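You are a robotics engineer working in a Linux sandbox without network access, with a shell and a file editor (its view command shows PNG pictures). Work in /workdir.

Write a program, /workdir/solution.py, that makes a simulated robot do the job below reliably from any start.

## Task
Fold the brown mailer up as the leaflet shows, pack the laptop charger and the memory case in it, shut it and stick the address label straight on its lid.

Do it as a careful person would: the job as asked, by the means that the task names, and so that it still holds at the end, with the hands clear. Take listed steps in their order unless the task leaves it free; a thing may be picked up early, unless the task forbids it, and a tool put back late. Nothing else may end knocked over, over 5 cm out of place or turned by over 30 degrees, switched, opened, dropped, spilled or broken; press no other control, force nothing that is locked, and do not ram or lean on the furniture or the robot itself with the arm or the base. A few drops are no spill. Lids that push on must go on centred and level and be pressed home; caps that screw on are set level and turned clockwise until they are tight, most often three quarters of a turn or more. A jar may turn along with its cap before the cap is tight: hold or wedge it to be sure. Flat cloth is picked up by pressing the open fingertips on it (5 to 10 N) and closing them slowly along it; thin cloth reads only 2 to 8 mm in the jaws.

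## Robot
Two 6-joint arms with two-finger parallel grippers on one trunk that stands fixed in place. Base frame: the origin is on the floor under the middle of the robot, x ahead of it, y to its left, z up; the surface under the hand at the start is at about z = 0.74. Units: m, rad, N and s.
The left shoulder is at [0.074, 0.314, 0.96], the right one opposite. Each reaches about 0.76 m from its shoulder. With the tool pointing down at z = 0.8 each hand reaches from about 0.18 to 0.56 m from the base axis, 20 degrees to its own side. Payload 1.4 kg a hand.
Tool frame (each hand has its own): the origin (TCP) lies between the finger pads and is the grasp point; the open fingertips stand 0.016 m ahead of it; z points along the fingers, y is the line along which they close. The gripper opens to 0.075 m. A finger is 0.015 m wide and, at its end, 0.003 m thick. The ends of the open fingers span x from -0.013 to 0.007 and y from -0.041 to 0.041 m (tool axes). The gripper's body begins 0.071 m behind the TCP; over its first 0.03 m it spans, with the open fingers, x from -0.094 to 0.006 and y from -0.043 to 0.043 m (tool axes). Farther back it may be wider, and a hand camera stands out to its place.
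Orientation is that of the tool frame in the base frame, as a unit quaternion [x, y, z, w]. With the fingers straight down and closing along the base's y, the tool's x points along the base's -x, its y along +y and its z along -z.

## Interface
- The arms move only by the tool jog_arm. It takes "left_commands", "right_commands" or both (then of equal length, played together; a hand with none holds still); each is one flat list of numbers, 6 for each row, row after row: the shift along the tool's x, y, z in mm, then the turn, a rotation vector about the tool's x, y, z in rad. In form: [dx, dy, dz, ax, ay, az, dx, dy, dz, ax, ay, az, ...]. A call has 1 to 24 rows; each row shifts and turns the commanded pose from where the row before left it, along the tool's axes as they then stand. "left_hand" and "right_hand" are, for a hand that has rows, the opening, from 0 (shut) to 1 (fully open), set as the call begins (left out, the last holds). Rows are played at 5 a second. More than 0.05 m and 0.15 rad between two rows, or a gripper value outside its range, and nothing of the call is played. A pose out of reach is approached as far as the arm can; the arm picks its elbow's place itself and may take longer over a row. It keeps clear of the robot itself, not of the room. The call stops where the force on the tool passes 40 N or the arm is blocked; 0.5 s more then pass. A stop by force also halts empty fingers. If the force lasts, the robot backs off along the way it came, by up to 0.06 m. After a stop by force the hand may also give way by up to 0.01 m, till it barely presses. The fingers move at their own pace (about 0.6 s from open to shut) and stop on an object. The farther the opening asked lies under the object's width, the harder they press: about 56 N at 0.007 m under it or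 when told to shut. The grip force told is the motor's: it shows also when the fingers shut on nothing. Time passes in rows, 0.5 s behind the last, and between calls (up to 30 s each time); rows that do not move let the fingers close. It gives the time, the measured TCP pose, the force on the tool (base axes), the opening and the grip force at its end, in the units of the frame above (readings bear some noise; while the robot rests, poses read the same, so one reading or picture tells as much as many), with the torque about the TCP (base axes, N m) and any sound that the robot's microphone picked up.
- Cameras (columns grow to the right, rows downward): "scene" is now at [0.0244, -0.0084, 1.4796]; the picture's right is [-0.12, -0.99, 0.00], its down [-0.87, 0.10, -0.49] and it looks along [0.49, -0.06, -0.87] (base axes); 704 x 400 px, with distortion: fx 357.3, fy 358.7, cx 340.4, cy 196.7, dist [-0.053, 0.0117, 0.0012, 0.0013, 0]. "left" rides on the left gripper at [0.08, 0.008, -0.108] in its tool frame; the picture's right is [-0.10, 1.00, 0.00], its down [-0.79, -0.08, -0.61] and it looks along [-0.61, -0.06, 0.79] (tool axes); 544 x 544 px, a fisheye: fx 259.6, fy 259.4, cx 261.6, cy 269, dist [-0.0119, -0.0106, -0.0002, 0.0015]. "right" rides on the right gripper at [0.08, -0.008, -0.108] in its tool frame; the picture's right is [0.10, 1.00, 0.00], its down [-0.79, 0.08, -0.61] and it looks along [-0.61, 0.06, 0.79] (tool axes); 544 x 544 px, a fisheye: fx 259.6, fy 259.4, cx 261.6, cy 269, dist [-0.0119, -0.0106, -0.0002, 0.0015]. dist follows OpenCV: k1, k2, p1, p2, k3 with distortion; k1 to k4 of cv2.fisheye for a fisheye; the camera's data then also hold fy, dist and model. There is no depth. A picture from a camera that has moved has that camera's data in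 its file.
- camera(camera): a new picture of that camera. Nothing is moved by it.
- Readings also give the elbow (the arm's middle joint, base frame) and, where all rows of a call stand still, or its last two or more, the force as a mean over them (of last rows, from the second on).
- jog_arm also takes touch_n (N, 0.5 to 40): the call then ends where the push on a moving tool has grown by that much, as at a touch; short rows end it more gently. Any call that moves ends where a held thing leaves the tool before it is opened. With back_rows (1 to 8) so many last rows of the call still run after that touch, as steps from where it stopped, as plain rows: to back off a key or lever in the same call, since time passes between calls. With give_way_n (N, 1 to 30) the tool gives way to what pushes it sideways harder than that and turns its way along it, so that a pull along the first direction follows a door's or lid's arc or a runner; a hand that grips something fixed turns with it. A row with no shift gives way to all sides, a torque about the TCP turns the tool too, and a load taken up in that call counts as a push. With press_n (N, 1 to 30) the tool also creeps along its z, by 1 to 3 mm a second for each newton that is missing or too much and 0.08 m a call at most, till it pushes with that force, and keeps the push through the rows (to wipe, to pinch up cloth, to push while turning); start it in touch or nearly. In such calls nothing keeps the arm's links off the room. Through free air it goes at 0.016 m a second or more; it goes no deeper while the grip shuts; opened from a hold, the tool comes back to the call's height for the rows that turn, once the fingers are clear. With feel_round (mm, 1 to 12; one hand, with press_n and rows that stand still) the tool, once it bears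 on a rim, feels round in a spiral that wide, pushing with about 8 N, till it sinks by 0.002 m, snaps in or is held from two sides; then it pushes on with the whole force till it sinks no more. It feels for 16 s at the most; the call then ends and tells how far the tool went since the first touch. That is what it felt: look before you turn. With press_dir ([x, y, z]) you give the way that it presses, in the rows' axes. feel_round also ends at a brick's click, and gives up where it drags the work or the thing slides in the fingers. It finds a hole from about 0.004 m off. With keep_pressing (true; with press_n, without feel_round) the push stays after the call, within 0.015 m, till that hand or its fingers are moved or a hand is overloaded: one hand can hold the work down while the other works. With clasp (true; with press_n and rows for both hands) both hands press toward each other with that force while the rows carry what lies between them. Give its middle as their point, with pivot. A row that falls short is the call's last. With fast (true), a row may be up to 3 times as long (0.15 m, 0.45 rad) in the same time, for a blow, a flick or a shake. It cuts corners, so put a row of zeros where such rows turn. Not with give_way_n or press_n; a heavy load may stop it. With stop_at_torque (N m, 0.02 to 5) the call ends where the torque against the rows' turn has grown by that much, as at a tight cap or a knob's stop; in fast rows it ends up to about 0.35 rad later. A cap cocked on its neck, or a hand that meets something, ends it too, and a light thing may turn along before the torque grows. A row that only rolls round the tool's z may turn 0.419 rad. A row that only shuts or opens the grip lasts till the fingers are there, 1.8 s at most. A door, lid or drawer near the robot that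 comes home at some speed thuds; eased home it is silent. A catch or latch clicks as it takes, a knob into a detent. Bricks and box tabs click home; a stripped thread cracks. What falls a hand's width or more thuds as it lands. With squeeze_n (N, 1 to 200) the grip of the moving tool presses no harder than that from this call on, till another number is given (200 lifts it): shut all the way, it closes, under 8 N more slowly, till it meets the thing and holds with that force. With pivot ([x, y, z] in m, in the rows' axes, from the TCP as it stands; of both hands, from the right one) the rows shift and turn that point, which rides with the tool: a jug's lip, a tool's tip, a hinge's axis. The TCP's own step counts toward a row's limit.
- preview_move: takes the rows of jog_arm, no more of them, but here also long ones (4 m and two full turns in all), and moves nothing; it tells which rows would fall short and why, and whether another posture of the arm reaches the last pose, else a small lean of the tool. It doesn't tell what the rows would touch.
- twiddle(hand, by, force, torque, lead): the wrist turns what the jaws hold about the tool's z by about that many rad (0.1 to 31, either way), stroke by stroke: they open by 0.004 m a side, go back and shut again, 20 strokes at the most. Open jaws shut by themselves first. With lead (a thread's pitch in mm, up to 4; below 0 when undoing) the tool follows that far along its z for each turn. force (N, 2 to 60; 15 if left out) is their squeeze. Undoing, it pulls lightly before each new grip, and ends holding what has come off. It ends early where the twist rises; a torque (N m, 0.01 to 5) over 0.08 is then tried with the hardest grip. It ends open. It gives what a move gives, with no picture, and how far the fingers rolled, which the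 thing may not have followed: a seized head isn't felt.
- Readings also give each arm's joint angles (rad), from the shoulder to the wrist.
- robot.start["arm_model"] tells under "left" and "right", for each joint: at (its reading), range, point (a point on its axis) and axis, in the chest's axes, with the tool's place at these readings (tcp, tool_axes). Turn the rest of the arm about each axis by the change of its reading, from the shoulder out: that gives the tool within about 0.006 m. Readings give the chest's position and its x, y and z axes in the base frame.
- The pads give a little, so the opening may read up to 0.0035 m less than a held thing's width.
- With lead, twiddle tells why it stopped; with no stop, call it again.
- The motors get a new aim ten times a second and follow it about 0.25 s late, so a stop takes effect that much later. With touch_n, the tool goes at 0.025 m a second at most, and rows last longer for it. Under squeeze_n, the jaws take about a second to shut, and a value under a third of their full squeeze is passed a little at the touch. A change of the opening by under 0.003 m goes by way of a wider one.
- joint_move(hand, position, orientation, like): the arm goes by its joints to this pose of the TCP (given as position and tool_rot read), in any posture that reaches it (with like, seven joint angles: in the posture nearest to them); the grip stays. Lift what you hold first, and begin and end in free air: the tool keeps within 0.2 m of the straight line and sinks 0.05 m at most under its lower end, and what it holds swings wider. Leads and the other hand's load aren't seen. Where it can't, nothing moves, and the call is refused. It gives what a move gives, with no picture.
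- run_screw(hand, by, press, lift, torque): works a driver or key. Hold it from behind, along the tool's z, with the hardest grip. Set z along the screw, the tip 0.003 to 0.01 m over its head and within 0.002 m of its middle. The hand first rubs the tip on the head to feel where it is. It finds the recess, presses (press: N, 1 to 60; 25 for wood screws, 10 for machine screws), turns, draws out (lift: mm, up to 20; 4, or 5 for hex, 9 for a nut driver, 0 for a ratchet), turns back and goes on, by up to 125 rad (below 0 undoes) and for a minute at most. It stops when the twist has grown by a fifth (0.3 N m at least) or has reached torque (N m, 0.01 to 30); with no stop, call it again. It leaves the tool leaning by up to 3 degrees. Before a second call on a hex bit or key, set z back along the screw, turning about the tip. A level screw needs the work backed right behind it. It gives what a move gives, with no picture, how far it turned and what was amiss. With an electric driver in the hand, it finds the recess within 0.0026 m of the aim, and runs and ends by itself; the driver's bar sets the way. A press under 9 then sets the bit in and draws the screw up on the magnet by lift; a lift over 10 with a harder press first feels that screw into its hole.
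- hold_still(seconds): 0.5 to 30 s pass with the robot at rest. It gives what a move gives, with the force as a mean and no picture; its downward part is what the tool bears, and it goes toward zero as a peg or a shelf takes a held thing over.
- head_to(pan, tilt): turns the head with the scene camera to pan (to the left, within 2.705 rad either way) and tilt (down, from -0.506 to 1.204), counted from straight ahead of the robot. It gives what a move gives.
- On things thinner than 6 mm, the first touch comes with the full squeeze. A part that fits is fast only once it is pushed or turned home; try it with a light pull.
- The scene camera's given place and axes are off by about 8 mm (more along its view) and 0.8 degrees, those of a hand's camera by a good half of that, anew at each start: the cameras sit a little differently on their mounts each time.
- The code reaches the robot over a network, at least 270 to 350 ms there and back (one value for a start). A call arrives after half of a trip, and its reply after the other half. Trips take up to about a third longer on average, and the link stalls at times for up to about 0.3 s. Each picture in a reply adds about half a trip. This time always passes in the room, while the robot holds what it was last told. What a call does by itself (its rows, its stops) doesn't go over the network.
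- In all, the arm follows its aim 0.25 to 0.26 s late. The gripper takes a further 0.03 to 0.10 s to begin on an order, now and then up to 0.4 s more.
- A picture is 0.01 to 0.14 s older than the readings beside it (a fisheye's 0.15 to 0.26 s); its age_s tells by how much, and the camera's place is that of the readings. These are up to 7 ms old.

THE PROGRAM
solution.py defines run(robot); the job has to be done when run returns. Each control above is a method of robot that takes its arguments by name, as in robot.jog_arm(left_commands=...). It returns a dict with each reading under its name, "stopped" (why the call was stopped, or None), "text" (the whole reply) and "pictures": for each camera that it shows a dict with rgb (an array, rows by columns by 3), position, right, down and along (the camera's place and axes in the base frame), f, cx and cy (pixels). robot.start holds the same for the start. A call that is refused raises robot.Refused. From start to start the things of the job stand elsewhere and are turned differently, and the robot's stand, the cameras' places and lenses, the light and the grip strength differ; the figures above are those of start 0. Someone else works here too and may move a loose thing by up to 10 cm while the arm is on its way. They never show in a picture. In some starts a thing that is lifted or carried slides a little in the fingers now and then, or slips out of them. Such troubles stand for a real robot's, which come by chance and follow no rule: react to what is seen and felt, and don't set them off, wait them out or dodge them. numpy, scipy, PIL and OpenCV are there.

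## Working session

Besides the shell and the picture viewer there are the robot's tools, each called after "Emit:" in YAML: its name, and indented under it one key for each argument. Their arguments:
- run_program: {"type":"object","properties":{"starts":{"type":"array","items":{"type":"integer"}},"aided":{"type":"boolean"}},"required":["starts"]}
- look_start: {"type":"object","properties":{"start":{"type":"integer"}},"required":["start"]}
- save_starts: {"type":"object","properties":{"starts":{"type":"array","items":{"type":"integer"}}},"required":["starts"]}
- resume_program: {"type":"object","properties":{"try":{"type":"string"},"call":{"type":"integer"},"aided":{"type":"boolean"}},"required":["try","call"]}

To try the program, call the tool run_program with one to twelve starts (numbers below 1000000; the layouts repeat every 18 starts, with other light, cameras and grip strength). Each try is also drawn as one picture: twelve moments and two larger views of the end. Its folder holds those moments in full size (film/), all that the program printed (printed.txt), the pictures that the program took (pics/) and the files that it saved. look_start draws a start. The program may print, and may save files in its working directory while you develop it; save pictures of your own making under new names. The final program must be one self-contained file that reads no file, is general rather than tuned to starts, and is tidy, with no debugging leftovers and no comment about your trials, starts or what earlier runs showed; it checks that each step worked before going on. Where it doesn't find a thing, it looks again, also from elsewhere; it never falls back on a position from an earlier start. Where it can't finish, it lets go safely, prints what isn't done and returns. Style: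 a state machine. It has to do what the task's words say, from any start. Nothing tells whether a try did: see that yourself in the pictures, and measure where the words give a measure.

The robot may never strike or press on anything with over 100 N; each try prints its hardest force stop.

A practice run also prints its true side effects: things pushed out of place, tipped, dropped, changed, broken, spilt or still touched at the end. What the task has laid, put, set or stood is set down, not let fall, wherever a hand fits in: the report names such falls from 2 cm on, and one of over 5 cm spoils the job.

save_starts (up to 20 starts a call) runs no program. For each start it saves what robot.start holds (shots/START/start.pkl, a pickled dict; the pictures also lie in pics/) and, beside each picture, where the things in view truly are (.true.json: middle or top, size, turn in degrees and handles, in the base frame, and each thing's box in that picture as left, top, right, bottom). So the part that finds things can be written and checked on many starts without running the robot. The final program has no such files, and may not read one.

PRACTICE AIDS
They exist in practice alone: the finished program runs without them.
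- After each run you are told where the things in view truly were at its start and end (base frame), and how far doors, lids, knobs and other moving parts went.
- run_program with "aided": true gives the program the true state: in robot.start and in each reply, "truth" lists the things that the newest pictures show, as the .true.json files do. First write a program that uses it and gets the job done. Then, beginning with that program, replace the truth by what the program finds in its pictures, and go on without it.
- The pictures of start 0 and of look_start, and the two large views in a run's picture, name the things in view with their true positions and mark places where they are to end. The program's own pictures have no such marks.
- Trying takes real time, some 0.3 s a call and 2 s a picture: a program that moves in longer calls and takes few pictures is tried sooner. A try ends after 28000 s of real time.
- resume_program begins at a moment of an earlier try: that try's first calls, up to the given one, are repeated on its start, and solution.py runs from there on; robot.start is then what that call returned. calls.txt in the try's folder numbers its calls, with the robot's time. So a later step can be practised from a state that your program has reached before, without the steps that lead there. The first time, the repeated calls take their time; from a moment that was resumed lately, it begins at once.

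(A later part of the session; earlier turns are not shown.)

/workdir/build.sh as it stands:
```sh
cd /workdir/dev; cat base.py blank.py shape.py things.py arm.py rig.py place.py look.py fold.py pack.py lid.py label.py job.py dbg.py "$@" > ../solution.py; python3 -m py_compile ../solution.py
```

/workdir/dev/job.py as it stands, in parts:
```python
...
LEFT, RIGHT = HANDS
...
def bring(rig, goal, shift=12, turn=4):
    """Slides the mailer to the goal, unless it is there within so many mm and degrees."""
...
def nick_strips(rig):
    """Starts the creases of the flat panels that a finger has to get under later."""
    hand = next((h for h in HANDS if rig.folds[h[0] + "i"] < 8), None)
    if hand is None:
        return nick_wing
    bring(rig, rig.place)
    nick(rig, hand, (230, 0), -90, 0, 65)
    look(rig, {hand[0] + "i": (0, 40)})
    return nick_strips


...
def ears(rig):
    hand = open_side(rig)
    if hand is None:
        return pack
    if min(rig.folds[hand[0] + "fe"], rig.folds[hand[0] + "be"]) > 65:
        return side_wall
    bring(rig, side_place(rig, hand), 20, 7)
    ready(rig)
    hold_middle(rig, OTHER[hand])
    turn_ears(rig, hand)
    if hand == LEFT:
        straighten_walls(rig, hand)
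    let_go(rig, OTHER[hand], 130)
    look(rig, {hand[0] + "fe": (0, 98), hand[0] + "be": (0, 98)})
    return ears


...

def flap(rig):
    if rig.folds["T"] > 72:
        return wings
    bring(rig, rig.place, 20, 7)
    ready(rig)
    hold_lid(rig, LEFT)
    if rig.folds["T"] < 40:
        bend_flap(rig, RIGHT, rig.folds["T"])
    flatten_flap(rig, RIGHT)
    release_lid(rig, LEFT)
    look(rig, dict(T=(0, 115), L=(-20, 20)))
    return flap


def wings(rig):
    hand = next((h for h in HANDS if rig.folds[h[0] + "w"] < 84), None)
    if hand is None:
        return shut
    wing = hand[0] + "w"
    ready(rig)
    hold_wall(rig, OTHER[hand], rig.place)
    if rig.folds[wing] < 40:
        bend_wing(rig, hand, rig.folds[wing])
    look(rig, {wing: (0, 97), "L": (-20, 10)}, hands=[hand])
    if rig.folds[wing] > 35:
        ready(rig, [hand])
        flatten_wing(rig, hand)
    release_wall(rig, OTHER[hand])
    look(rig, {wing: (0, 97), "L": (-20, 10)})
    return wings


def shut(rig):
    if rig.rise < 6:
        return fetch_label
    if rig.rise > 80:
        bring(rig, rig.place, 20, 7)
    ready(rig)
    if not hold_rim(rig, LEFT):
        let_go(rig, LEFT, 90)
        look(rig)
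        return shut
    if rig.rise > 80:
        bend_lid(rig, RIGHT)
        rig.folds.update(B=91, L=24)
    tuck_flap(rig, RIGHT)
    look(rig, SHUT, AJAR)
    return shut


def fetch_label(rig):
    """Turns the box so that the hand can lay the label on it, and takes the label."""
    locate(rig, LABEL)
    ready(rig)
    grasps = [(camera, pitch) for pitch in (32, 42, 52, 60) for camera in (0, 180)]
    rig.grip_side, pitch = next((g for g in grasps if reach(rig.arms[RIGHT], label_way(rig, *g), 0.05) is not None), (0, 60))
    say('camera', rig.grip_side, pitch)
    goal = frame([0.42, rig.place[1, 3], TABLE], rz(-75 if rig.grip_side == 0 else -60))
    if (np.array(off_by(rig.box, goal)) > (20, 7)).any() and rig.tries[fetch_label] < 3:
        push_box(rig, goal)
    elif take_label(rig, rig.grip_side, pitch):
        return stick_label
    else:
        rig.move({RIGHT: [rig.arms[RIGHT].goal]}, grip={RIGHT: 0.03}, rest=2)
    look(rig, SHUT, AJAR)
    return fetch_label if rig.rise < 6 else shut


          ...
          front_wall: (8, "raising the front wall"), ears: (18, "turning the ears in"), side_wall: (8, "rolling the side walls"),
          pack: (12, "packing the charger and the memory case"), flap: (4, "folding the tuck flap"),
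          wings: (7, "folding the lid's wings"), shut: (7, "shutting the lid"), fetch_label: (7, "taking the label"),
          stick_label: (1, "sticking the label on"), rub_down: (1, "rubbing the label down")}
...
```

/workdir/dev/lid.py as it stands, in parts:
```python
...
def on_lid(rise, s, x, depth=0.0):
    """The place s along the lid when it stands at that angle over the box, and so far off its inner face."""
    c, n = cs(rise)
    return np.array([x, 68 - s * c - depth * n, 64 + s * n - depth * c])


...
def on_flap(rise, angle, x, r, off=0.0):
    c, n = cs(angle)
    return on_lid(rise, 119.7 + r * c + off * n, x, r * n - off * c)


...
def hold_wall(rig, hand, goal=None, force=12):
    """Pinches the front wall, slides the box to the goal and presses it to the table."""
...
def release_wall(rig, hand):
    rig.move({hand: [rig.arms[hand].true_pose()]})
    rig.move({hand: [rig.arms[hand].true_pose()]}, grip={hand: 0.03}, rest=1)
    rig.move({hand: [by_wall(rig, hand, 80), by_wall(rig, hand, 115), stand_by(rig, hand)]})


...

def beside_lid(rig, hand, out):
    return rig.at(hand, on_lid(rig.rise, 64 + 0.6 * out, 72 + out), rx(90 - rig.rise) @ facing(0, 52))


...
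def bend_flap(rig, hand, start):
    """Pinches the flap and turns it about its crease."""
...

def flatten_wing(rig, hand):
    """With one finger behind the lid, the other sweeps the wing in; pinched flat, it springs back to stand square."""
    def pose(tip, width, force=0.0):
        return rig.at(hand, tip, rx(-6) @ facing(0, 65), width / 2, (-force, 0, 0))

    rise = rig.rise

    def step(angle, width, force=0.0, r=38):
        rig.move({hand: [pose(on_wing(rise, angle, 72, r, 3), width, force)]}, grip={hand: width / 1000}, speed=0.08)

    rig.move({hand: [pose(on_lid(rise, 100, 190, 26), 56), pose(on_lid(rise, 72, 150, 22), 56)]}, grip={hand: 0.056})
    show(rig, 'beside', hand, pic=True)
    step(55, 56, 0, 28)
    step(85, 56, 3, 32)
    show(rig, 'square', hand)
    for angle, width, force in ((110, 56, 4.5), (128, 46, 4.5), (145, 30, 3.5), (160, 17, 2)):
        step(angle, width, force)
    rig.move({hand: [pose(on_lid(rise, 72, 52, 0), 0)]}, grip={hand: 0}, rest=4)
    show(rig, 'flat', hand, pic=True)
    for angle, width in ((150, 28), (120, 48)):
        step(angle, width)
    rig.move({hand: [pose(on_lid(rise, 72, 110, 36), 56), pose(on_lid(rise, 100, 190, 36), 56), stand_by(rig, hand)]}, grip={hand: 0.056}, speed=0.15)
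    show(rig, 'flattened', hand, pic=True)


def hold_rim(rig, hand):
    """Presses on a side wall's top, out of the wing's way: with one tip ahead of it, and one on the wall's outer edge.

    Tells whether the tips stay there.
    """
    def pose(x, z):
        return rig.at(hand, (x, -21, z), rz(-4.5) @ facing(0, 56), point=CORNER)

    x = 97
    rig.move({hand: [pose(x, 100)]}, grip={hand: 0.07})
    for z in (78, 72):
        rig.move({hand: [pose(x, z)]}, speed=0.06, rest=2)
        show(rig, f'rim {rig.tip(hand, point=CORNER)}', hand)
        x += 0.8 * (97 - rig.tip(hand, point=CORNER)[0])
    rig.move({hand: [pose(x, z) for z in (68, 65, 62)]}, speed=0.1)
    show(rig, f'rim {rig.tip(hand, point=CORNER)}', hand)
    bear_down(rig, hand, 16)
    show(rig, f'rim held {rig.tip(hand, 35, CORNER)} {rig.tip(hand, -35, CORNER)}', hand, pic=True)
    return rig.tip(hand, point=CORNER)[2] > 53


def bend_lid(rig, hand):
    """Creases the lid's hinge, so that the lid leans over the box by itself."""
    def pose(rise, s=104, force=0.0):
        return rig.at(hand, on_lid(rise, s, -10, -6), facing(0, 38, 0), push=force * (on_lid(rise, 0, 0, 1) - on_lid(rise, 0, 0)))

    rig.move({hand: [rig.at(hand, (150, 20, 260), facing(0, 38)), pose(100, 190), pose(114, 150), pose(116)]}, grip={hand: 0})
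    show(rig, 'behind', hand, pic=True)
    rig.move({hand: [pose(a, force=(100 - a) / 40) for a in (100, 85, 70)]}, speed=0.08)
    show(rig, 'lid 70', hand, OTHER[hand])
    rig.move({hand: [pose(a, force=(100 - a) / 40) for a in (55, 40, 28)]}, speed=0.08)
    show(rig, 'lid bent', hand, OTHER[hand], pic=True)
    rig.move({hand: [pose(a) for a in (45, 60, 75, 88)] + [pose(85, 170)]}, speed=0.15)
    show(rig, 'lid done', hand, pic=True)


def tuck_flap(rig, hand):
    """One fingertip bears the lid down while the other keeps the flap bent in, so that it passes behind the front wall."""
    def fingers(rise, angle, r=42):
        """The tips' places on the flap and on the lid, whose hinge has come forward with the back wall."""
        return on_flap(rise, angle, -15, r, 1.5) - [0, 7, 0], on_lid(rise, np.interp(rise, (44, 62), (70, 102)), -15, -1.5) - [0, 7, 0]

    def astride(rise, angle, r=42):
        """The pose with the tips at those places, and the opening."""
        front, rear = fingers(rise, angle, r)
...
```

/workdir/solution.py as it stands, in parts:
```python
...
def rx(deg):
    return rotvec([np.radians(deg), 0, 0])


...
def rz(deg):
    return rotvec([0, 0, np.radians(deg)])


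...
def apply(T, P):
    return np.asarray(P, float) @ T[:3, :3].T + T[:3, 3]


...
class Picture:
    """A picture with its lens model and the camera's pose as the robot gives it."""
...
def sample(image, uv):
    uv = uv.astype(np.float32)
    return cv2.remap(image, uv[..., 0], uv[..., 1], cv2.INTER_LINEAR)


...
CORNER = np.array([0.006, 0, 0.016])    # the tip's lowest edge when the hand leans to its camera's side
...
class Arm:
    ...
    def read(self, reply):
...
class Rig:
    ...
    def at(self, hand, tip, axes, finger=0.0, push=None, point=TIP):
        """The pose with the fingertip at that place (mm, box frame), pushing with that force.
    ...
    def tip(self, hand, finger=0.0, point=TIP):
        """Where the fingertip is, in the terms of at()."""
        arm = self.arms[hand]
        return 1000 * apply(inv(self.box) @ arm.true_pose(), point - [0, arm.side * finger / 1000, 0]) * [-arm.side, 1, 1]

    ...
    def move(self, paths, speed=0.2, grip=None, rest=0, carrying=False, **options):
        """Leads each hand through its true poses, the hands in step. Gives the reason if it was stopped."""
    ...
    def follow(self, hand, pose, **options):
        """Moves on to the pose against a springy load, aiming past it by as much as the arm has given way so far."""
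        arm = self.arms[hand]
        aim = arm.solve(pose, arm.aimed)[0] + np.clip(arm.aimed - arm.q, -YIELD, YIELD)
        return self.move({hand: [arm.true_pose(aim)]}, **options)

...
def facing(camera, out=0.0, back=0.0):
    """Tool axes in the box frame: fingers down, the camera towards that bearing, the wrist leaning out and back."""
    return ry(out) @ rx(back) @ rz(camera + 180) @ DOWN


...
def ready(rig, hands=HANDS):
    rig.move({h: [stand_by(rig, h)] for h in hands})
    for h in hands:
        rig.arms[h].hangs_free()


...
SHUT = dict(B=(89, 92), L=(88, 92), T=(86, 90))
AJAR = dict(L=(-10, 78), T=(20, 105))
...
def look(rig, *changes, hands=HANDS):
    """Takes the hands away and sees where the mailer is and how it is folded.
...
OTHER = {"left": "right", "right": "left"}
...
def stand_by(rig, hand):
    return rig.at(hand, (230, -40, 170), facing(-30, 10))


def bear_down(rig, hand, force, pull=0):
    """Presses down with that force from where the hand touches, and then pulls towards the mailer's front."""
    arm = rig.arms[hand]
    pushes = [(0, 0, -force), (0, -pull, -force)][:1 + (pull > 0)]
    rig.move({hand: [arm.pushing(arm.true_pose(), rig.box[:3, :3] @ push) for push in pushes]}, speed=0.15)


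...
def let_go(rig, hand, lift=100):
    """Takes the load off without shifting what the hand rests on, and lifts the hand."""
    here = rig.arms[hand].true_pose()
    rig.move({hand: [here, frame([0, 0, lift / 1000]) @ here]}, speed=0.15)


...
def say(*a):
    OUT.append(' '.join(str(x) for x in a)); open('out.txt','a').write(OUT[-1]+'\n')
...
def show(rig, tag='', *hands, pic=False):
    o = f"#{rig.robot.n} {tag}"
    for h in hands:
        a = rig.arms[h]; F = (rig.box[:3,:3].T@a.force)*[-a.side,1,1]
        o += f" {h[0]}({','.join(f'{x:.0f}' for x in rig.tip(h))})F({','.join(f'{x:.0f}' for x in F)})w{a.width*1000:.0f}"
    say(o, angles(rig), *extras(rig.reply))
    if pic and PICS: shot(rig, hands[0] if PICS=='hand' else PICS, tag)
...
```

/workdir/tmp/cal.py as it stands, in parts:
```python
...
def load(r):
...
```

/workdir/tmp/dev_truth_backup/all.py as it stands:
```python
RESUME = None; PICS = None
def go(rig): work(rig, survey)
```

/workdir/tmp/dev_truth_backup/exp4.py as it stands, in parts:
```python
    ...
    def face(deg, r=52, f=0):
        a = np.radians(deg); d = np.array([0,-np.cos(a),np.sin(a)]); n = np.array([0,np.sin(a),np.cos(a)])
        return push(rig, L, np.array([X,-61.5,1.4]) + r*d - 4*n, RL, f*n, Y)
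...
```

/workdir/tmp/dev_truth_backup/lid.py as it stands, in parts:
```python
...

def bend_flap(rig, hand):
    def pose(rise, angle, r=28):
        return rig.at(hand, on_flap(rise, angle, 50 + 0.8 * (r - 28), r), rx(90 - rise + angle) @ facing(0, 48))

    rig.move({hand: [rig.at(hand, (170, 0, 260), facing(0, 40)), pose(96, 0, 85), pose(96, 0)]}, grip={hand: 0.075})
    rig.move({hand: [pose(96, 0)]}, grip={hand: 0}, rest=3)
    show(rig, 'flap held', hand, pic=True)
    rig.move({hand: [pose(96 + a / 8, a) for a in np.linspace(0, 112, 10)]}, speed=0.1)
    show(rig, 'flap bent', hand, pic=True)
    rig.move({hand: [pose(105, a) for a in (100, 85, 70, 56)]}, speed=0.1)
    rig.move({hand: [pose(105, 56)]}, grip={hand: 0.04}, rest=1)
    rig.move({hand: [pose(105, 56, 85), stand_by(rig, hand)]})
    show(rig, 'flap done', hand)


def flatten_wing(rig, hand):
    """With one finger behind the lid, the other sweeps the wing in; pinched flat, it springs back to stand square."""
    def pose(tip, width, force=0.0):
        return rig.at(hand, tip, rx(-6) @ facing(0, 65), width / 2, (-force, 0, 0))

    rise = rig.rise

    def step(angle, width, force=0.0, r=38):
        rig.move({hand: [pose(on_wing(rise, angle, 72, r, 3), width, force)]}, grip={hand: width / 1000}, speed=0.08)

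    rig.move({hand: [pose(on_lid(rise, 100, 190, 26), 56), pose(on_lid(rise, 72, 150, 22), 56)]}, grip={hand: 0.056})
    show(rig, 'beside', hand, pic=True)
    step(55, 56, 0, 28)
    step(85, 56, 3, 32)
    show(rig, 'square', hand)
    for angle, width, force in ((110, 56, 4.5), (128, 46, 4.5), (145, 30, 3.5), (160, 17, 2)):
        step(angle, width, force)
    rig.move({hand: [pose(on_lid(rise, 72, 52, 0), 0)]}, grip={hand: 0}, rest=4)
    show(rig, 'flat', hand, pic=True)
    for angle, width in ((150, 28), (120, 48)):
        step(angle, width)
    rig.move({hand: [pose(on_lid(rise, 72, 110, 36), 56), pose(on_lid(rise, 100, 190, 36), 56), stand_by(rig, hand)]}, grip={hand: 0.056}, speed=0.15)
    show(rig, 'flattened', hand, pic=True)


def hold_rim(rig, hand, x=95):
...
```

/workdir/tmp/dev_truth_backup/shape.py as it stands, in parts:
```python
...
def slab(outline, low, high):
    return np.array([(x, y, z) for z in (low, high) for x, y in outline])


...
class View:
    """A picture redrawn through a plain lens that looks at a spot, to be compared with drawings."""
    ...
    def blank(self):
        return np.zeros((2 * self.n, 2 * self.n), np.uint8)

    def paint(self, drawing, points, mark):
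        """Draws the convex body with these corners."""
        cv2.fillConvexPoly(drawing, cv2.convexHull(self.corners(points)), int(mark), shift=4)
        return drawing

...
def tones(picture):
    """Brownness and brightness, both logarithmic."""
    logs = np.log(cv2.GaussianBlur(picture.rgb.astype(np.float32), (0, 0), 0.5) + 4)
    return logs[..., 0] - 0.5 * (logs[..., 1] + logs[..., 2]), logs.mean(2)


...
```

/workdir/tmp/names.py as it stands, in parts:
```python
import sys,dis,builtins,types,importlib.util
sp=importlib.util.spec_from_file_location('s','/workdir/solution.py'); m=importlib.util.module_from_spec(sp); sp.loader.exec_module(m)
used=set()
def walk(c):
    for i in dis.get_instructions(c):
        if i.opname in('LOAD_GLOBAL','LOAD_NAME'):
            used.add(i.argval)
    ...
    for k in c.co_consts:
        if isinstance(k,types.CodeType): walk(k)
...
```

View /workdir/tmp/a.png

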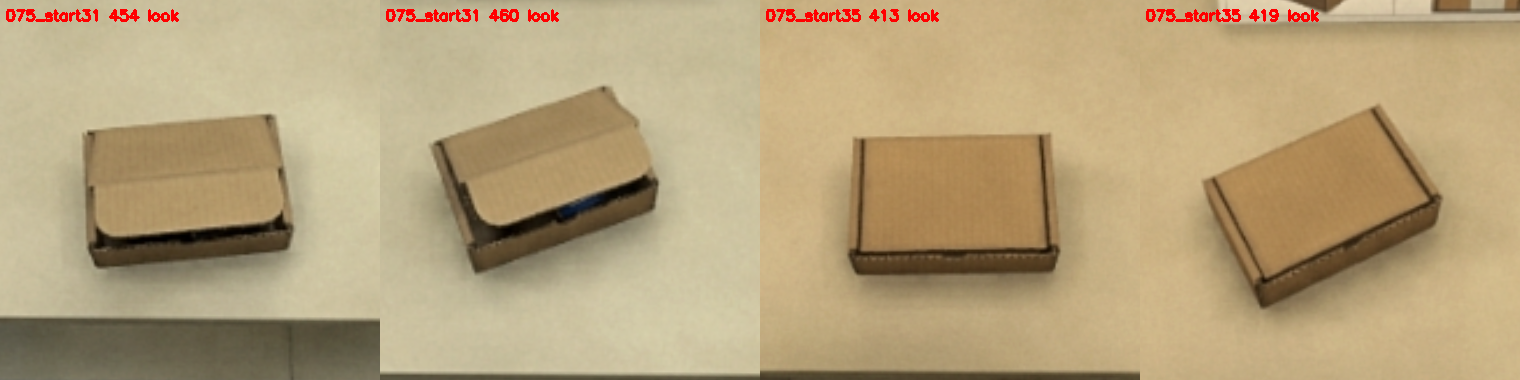

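```bash
cd /workdir && cp dev/lid.py tmp/lid_new.py && grep -n "^SHUT\|^AJAR" dev/*.py; python3 - <<'E'
p='dev/lid.py'; s=open(p).read()
a=s.index('def beside_lid'); b=s.index('def flatten_wing')
s=s[:a]+s[b:]
a=s.index('def hold_rim'); b=s.index('def bend_lid')
s=s[:a]+'''def bend_flap(rig, hand):
    """Pinches the flap and turns it about its crease."""
    def pose(rise, angle, r=28):
        return rig.at(hand, on_flap(rise, angle, 50 + 0.8 * (r - 28), r), rx(90 - rise + angle) @ facing(0, 48))

    rig.move({hand: [rig.at(hand, (170, 0, 260), facing(0, 40)), pose(96, 0, 85), pose(96, 0)]}, grip={hand: 0.075})
    rig.move({hand: [pose(96, 0)]}, grip={hand: 0}, rest=3)
    show(rig, 'flap held', hand, pic=True)
    rig.move({hand: [pose(96 + a / 8, a) for a in np.linspace(0, 112, 10)]}, speed=0.1)
    show(rig, 'flap bent', hand, pic=True)
    rig.move({hand: [pose(105, a) for a in (100, 85, 70, 56)]}, speed=0.1)
    rig.move({hand: [pose(105, 56)]}, grip={hand: 0.04}, rest=1)
    rig.move({hand: [pose(105, 56, 85), stand_by(rig, hand)]})
    show(rig, 'flap done', hand)


def hold_rim(rig, hand):
    """Presses on a side wall's top, out of the wing's way: with one tip ahead of it, and one on the wall's outer edge."""
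    def pose(x, z):
        return rig.at(hand, (x, -21, z), rz(-7.5) @ facing(0, 56), point=CORNER)

    rig.move({hand: [pose(96, 100)]}, grip={hand: 0.07})
    for aim in (96, 93):
        x = aim
        for z in (78, 72):
            rig.move({hand: [pose(x, z)]}, speed=0.06, rest=2)
            x += 0.8 * (aim - rig.tip(hand, point=CORNER)[0])
        rig.move({hand: [pose(x, z) for z in (68, 65, 62)]}, speed=0.1)
        show(rig, f'rim {rig.tip(hand, point=CORNER)}', hand)
        bear_down(rig, hand, 16)
        show(rig, f'rim held {rig.tip(hand, 35, CORNER)} {rig.tip(hand, -35, CORNER)}', hand, pic=True)
        if rig.tip(hand, 35, CORNER)[0] < 97 or aim < 96 or not on_rim(rig, hand):
            return
        let_go(rig, hand, 18)


def on_rim(rig, hand):
    return rig.tip(hand, point=CORNER)[2] > 53


'''+s[b:]
a=s.index('def tuck_flap')
s=s[:a]+'''# The lid's rise, the flap's angle, and how far along the flap the fingertip lies.
TUCK = [(45, 80), (43, 94), (42, 107), (41, 111), (39, 113), (33, 111), (26, 107), (20, 104, 33), (16, 102, 25)]


def tuck_flap(rig, hand):
    """One fingertip bends the flap in behind the front wall while the other bears the lid down."""
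    def fingers(rise, angle, r=42):
        """The tips' places on the flap and on the lid, whose hinge has come forward with the back wall."""
        return on_flap(rise, angle, -15, r, 1.5) - [0, 7, 0], on_lid(rise, 70, -15, -1.5) - [0, 7, 0]

    def on_flap_alone(rise, angle, force=0.0, lift=0):
        return rig.at(hand, fingers(rise, angle)[0] + [0, 0, lift], facing(0, 30), 35, (0, 0, -force), CORNER)

    def on_top(rise, lean, force, width=75):
        return rig.at(hand, fingers(rise, 0)[1], rx(lean) @ facing(0, 30), -width / 2, (0, 0, -force), CORNER)

    rig.move({hand: [on_flap_alone(rig.rise, 50, lift=40)]}, grip={hand: 0.07})
    show(rig, 'above', hand, pic=True)
    rig.move({hand: [on_flap_alone(*step) for step in ((rig.rise, 50), (58, 55, 0.5), (48, 64, 1.0))]}, speed=0.08)
    show(rig, 'lowered', hand)
    for step in TUCK:
        if not on_rim(rig, OTHER[hand]):
            let_go(rig, hand, 60)
            let_go(rig, OTHER[hand], 90)
            return
        front, rear = fingers(*step)
        width, lean = np.linalg.norm(rear - front), np.degrees(np.arctan2(*(rear - front)[[2, 1]]))
        pose = rig.at(hand, front, rx(lean) @ facing(0, 30), width / 2, point=CORNER)
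        rig.follow(hand, pose, grip={hand: width / 1000}, speed=0.06)
        show(rig, f'{step} {rig.tip(hand, width / 2, CORNER) - front}', hand)
    rig.move({hand: [on_top(14, 6, 5.5, 64)]}, grip={hand: 0.064}, speed=0.06)
    show(rig, 'eased', hand, pic=True)
    let_go(rig, OTHER[hand], 60)
    rig.move({hand: [on_top(8, 0, 6)]}, grip={hand: 0.075}, speed=0.06)
    show(rig, 'down', hand, pic=True)
    rig.move({hand: [on_top(0, 0, 9)]}, speed=0.06, rest=5)
    show(rig, 'shut', hand, pic=True)
    let_go(rig, hand, 60)
    show(rig, 'off', hand, pic=True)


def evenly_lit(rig):
    """Whether the box's top is one flat face. From above, a lid ajar with its flap out has the same outline, but two shades."""
    picture, camera, _ = rig.seen
    view = View(picture, camera, apply(rig.box, [0, 0, 0.064]), 0.15, 0.001)
    bright = sample(tones(picture)[1], view.uv)

    def shade(y):
        patch = slab([(x / 1000, (y + d) / 1000) for x in (-72, -35) for d in (-10, 10)], 0.064, 0.064)
        return np.median(bright[view.paint(view.blank(), apply(rig.box, patch), 1) > 0])

    say('shades', shade(-30) - shade(40))
    return abs(shade(-30) - shade(40)) < 0.05


def look_at_lid(rig):
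    look(rig, SHUT, AJAR)
    if rig.rise < 6 and not evenly_lit(rig):
        look(rig, AJAR)
'''
open(p,'w').write(s)

p='dev/job.py'; s=open(p).read()
a=s.index('def flap(rig)'); b=s.index('def wings(rig)')
s=s[:a]+s[b:]
s=s.replace("        return pack\n    return flap\n","        return pack\n    return wings\n")
s=s.replace('''    if hand is None:
        return shut
    wing''','''    if hand is None:
        return flap
    wing''')
a=s.index('def shut(rig)'); b=s.index('def fetch_label')
s=s[:a]+'''def flap(rig):
    if rig.folds["T"] > 36:
        return shut
    ready(rig)
    hold_wall(rig, LEFT, rig.place)
    bend_flap(rig, RIGHT)
    release_wall(rig, LEFT)
    look(rig, dict(T=(0, 56), L=(-14, 1)))
    return flap


def shut(rig):
    if rig.rise < 6:
        return fetch_label
    if rig.rise > 80:
        bring(rig, rig.place, 20, 7)
    ready(rig)
    hold_rim(rig, LEFT)
    if on_rim(rig, LEFT) and rig.rise > 80:
        bend_lid(rig, RIGHT)
        rig.folds.update(B=91, L=24)
    if on_rim(rig, LEFT):
        tuck_flap(rig, RIGHT)
    else:
        let_go(rig, LEFT, 90)
    look_at_lid(rig)
    return shut


'''+s[b:]
s=s.replace("look(rig, SHUT, AJAR)","look_at_lid(rig)")
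s=s.replace('''pack: (12, "packing the charger and the memory case"), flap: (4, "folding the tuck flap"),
          wings: (7, "folding the lid's wings"), shut: (7, "shutting the lid"),''','''pack: (12, "packing the charger and the memory case"), wings: (7, "folding the lid's wings"),
          flap: (4, "folding the tuck flap"), shut: (6, "shutting the lid"),''')
s=s.replace('''    grasps = [(camera, pitch) for pitch in (32, 42, 52, 60) for camera in (0, 180)]
''','''    cameras = (0, 180) if rig.tries[fetch_label] == 1 else (rig.grip_side,)
    grasps = [(camera, pitch) for pitch in (32, 42, 52, 60) for camera in cameras]
''').replace("is not None), (0, 60))","is not None), grasps[-1])")
open(p,'w').write(s)
E
./build.sh all.py; python3 tmp/names.py; sed -n 1,58p dev/shape.py | grep -n "SHUT\|AJAR\|def __init__" ; cat > tmp/ev.py <<'E'
import sys,pickle,glob; sys.path.insert(0,'/workdir')
import solution as S
from solution import *
S.say=lambda *a:print(round(float(a[1]),3),end=' ')
for f in sorted(glob.glob('runs/07[0-5]*/cp_fetch_label*.pkl')+glob.glob('runs/07[0-5]*/cp_rub*.pkl')):
    d=pickle.load(open(f,'rb'))['rig']
    class R: pass
    r=R(); p=Picture.__new__(Picture); p.__dict__.update(d['seen'][0]); r.seen=(p,*d['seen'][1:]); r.box=d['box']
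    print(f[5:-4],evenly_lit(r))
E
python3 tmp/ev.py
```

```text
dev/look.py:4:SHUT = dict(B=(89, 92), L=(88, 92), T=(86, 90))
dev/look.py:5:AJAR = dict(L=(-10, 78), T=(20, 105))
unused ['os', 'run']
49:    def __init__(self, picture, camera, spot, half, step, hidden=()):
-0.05 070_start15/cp_fetch_label1 False
-0.037 070_start15/cp_fetch_label2 True
-0.037 070_start15/cp_rub_down1 True
-0.057 070_start2/cp_fetch_label1 False
-0.039 070_start2/cp_fetch_label2 True
-0.041 070_start2/cp_rub_down1 True
-0.05 070_start3/cp_fetch_label1 True
-0.033 070_start3/cp_fetch_label2 True
-0.034 070_start4/cp_fetch_label1 True
-0.028 070_start4/cp_fetch_label2 True
-0.034 070_start4/cp_rub_down1 True
-0.036 070_start7/cp_fetch_label1 True
-0.028 070_start7/cp_fetch_label2 True
-0.027 070_start7/cp_fetch_label3 True
-0.027 070_start7/cp_rub_down1 True
-0.074 071_start14/cp_fetch_label1 False
-0.044 071_start14/cp_fetch_label2 True
-0.043 071_start14/cp_rub_down1 True
0.117 073_start14/cp_fetch_label1 False
-0.07 075_start25/cp_fetch_label1 False
-0.046 075_start25/cp_fetch_label2 True
-0.039 075_start25/cp_fetch_label3 True
-0.035 075_start25/cp_rub_down1 True
0.101 075_start31/cp_fetch_label1 False
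-0.088 075_start33/cp_fetch_label1 False
-0.059 075_start33/cp_fetch_label2 False
-0.039 075_start33/cp_fetch_label3 True
-0.033 075_start33/cp_rub_down1 True
-0.056 075_start35/cp_fetch_label1 False
-0.04 075_start35/cp_fetch_label2 True
-0.041 075_start35/cp_rub_down1 True
```

```bash
cd /workdir; cat build.sh; wc -l dev/*.py; cat dev/lid.py
```

```text
cd /workdir/dev; cat base.py blank.py shape.py things.py arm.py rig.py place.py look.py fold.py pack.py lid.py label.py job.py dbg.py "$@" > ../solution.py; python3 -m py_compile ../solution.py
    86 dev/ab.py
     2 dev/all.py
   148 dev/arm.py
   179 dev/base.py
   129 dev/blank.py
    93 dev/dbg.py
    56 dev/exp1.py
    33 dev/exp2.py
    32 dev/exp3.py
    17 dev/exp4.py
    11 dev/exp5.py
     9 dev/exp6.py
    12 dev/exp7.py
     7 dev/exp8.py
   232 dev/fold.py
   310 dev/job.py
   145 dev/label.py
   194 dev/lid.py
   124 dev/look.py
   159 dev/pack.py
    80 dev/place.py
   140 dev/rig.py
   203 dev/shape.py
    92 dev/things.py
    32 dev/truth.py
    10 dev/x.py
  2535 total


# ---------------------------------------------------------------- the lid
def on_lid(rise, s, x, depth=0.0):
    """The place s along the lid when it stands at that angle over the box, and so far off its inner face."""
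    c, n = cs(rise)
    return np.array([x, 68 - s * c - depth * n, 64 + s * n - depth * c])


def on_wing(rise, angle, s, r, off=0.0):
    c, n = cs(angle)
    return on_lid(rise, s, 87.3 + r * c + off * n, r * n - off * c)


def on_flap(rise, angle, x, r, off=0.0):
    c, n = cs(angle)
    return on_lid(rise, 119.7 + r * c + off * n, x, r * n - off * c)


def by_wall(rig, hand, z):
    return rig.at(hand, on_wall(-1, 58, 85, z, 0), rx(5) @ facing(0, 30))


def hold_wall(rig, hand, goal=None, force=12):
    """Pinches the front wall, slides the box to the goal and presses it to the table."""
    rig.move({hand: [by_wall(rig, hand, z) for z in (115, 75, 44)]}, grip={hand: 0.036}, speed=0.15)
    rig.move({hand: [by_wall(rig, hand, 44)]}, grip={hand: 0}, rest=2)
    if goal is not None:
        rig.box = goal
        rig.move({hand: [by_wall(rig, hand, 44)]}, speed=0.05)
    bear_down(rig, hand, force)
    show(rig, 'wall held', hand)


def release_wall(rig, hand):
    rig.move({hand: [rig.arms[hand].true_pose()]})
    rig.move({hand: [rig.arms[hand].true_pose()]}, grip={hand: 0.03}, rest=1)
    rig.move({hand: [by_wall(rig, hand, 80), by_wall(rig, hand, 115), stand_by(rig, hand)]})


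def bend_wing(rig, hand, start=0):
    def pose(angle, r=24, s=65):
        return rig.at(hand, on_wing(96, angle, s, r), rx(-6) @ rz(-angle) @ facing(0, 45))

    rig.move({hand: [pose(start, 105, 140), pose(start, 60, 108), pose(start)]}, grip={hand: 0.075})
    rig.move({hand: [pose(start)]}, grip={hand: 0}, rest=3)
    show(rig, 'wing held', hand, pic=True)
    rig.move({hand: [pose(a) for a in np.linspace(start, 108, 10)]}, speed=0.1)
    show(rig, 'wing bent', hand, pic=True)
    rig.move({hand: [pose(a) for a in (95, 80, 65, 52)]}, speed=0.1)
    rig.move({hand: [pose(52)]}, grip={hand: 0.04}, rest=1)
    rig.move({hand: [pose(52, 60, 108), pose(45, 95, 130)]})
    show(rig, 'wing done', hand)


def flatten_wing(rig, hand):
    """With one finger behind the lid, the other sweeps the wing in; pinched flat, it springs back to stand square."""
    def pose(tip, width, force=0.0):
        return rig.at(hand, tip, rx(-6) @ facing(0, 65), width / 2, (-force, 0, 0))

    rise = rig.rise

    def step(angle, width, force=0.0, r=38):
        rig.move({hand: [pose(on_wing(rise, angle, 72, r, 3), width, force)]}, grip={hand: width / 1000}, speed=0.08)

    rig.move({hand: [pose(on_lid(rise, 100, 190, 26), 56), pose(on_lid(rise, 72, 150, 22), 56)]}, grip={hand: 0.056})
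    show(rig, 'beside', hand, pic=True)
    step(55, 56, 0, 28)
    step(85, 56, 3, 32)
    show(rig, 'square', hand)
    for angle, width, force in ((110, 56, 4.5), (128, 46, 4.5), (145, 30, 3.5), (160, 17, 2)):
        step(angle, width, force)
    rig.move({hand: [pose(on_lid(rise, 72, 52, 0), 0)]}, grip={hand: 0}, rest=4)
    show(rig, 'flat', hand, pic=True)
    for angle, width in ((150, 28), (120, 48)):
        step(angle, width)
    rig.move({hand: [pose(on_lid(rise, 72, 110, 36), 56), pose(on_lid(rise, 100, 190, 36), 56), stand_by(rig, hand)]}, grip={hand: 0.056}, speed=0.15)
    show(rig, 'flattened', hand, pic=True)


def bend_flap(rig, hand):
    """Pinches the flap and turns it about its crease."""
    def pose(rise, angle, r=28):
        return rig.at(hand, on_flap(rise, angle, 50 + 0.8 * (r - 28), r), rx(90 - rise + angle) @ facing(0, 48))

    rig.move({hand: [rig.at(hand, (170, 0, 260), facing(0, 40)), pose(96, 0, 85), pose(96, 0)]}, grip={hand: 0.075})
    rig.move({hand: [pose(96, 0)]}, grip={hand: 0}, rest=3)
    show(rig, 'flap held', hand, pic=True)
    rig.move({hand: [pose(96 + a / 8, a) for a in np.linspace(0, 112, 10)]}, speed=0.1)
    show(rig, 'flap bent', hand, pic=True)
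    rig.move({hand: [pose(105, a) for a in (100, 85, 70, 56)]}, speed=0.1)
    rig.move({hand: [pose(105, 56)]}, grip={hand: 0.04}, rest=1)
    rig.move({hand: [pose(105, 56, 85), stand_by(rig, hand)]})
    show(rig, 'flap done', hand)


def hold_rim(rig, hand):
    """Presses on a side wall's top, out of the wing's way: with one tip ahead of it, and one on the wall's outer edge."""
    def pose(x, z):
        return rig.at(hand, (x, -21, z), rz(-7.5) @ facing(0, 56), point=CORNER)

    rig.move({hand: [pose(96, 100)]}, grip={hand: 0.07})
    for aim in (96, 93):
        x = aim
        for z in (78, 72):
            rig.move({hand: [pose(x, z)]}, speed=0.06, rest=2)
            x += 0.8 * (aim - rig.tip(hand, point=CORNER)[0])
        rig.move({hand: [pose(x, z) for z in (68, 65, 62)]}, speed=0.1)
        show(rig, f'rim {rig.tip(hand, point=CORNER)}', hand)
        bear_down(rig, hand, 16)
        show(rig, f'rim held {rig.tip(hand, 35, CORNER)} {rig.tip(hand, -35, CORNER)}', hand, pic=True)
        if rig.tip(hand, 35, CORNER)[0] < 97 or aim < 96 or not on_rim(rig, hand):
            return
        let_go(rig, hand, 18)


def on_rim(rig, hand):
    return rig.tip(hand, point=CORNER)[2] > 53


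def bend_lid(rig, hand):
    """Creases the lid's hinge, so that the lid leans over the box by itself."""
    def pose(rise, s=104, force=0.0):
        return rig.at(hand, on_lid(rise, s, -10, -6), facing(0, 38, 0), push=force * (on_lid(rise, 0, 0, 1) - on_lid(rise, 0, 0)))

    rig.move({hand: [rig.at(hand, (150, 20, 260), facing(0, 38)), pose(100, 190), pose(114, 150), pose(116)]}, grip={hand: 0})
    show(rig, 'behind', hand, pic=True)
    rig.move({hand: [pose(a, force=(100 - a) / 40) for a in (100, 85, 70)]}, speed=0.08)
    show(rig, 'lid 70', hand, OTHER[hand])
    rig.move({hand: [pose(a, force=(100 - a) / 40) for a in (55, 40, 28)]}, speed=0.08)
    show(rig, 'lid bent', hand, OTHER[hand], pic=True)
    rig.move({hand: [pose(a) for a in (45, 60, 75, 88)] + [pose(85, 170)]}, speed=0.15)
    show(rig, 'lid done', hand, pic=True)


# The lid's rise, the flap's angle, and how far along the flap the fingertip lies.
TUCK = [(45, 80), (43, 94), (42, 107), (41, 111), (39, 113), (33, 111), (26, 107), (20, 104, 33), (16, 102, 25)]


def tuck_flap(rig, hand):
    """One fingertip bends the flap in behind the front wall while the other bears the lid down."""
    def fingers(rise, angle, r=42):
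        """The tips' places on the flap and on the lid, whose hinge has come forward with the back wall."""
        return on_flap(rise, angle, -15, r, 1.5) - [0, 7, 0], on_lid(rise, 70, -15, -1.5) - [0, 7, 0]

    def on_flap_alone(rise, angle, force=0.0, lift=0):
        return rig.at(hand, fingers(rise, angle)[0] + [0, 0, lift], facing(0, 30), 35, (0, 0, -force), CORNER)

    def on_top(rise, lean, force, width=75):
        return rig.at(hand, fingers(rise, 0)[1], rx(lean) @ facing(0, 30), -width / 2, (0, 0, -force), CORNER)

    rig.move({hand: [on_flap_alone(rig.rise, 50, lift=40)]}, grip={hand: 0.07})
    show(rig, 'above', hand, pic=True)
    rig.move({hand: [on_flap_alone(*step) for step in ((rig.rise, 50), (58, 55, 0.5), (48, 64, 1.0))]}, speed=0.08)
    show(rig, 'lowered', hand)
    for step in TUCK:
        if not on_rim(rig, OTHER[hand]):
            let_go(rig, hand, 60)
            let_go(rig, OTHER[hand], 90)
            return
        front, rear = fingers(*step)
        width, lean = np.linalg.norm(rear - front), np.degrees(np.arctan2(*(rear - front)[[2, 1]]))
        pose = rig.at(hand, front, rx(lean) @ facing(0, 30), width / 2, point=CORNER)
        rig.follow(hand, pose, grip={hand: width / 1000}, speed=0.06)
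        show(rig, f'{step} {rig.tip(hand, width / 2, CORNER) - front}', hand)
    rig.move({hand: [on_top(14, 6, 5.5, 64)]}, grip={hand: 0.064}, speed=0.06)
    show(rig, 'eased', hand, pic=True)
    let_go(rig, OTHER[hand], 60)
    rig.move({hand: [on_top(8, 0, 6)]}, grip={hand: 0.075}, speed=0.06)
    show(rig, 'down', hand, pic=True)
    rig.move({hand: [on_top(0, 0, 9)]}, speed=0.06, rest=5)
    show(rig, 'shut', hand, pic=True)
    let_go(rig, hand, 60)
    show(rig, 'off', hand, pic=True)


def evenly_lit(rig):
    """Whether the box's top is one flat face. From above, a lid ajar with its flap out has the same outline, but two shades."""
    picture, camera, _ = rig.seen
    view = View(picture, camera, apply(rig.box, [0, 0, 0.064]), 0.15, 0.001)
    bright = sample(tones(picture)[1], view.uv)

    def shade(y):
        patch = slab([(x / 1000, (y + d) / 1000) for x in (-72, -35) for d in (-10, 10)], 0.064, 0.064)
        return np.median(bright[view.paint(view.blank(), apply(rig.box, patch), 1) > 0])

    say('shades', shade(-30) - shade(40))
    return abs(shade(-30) - shade(40)) < 0.05


def look_at_lid(rig):
    look(rig, SHUT, AJAR)
    if rig.rise < 6 and not evenly_lit(rig):
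        look(rig, AJAR)
```

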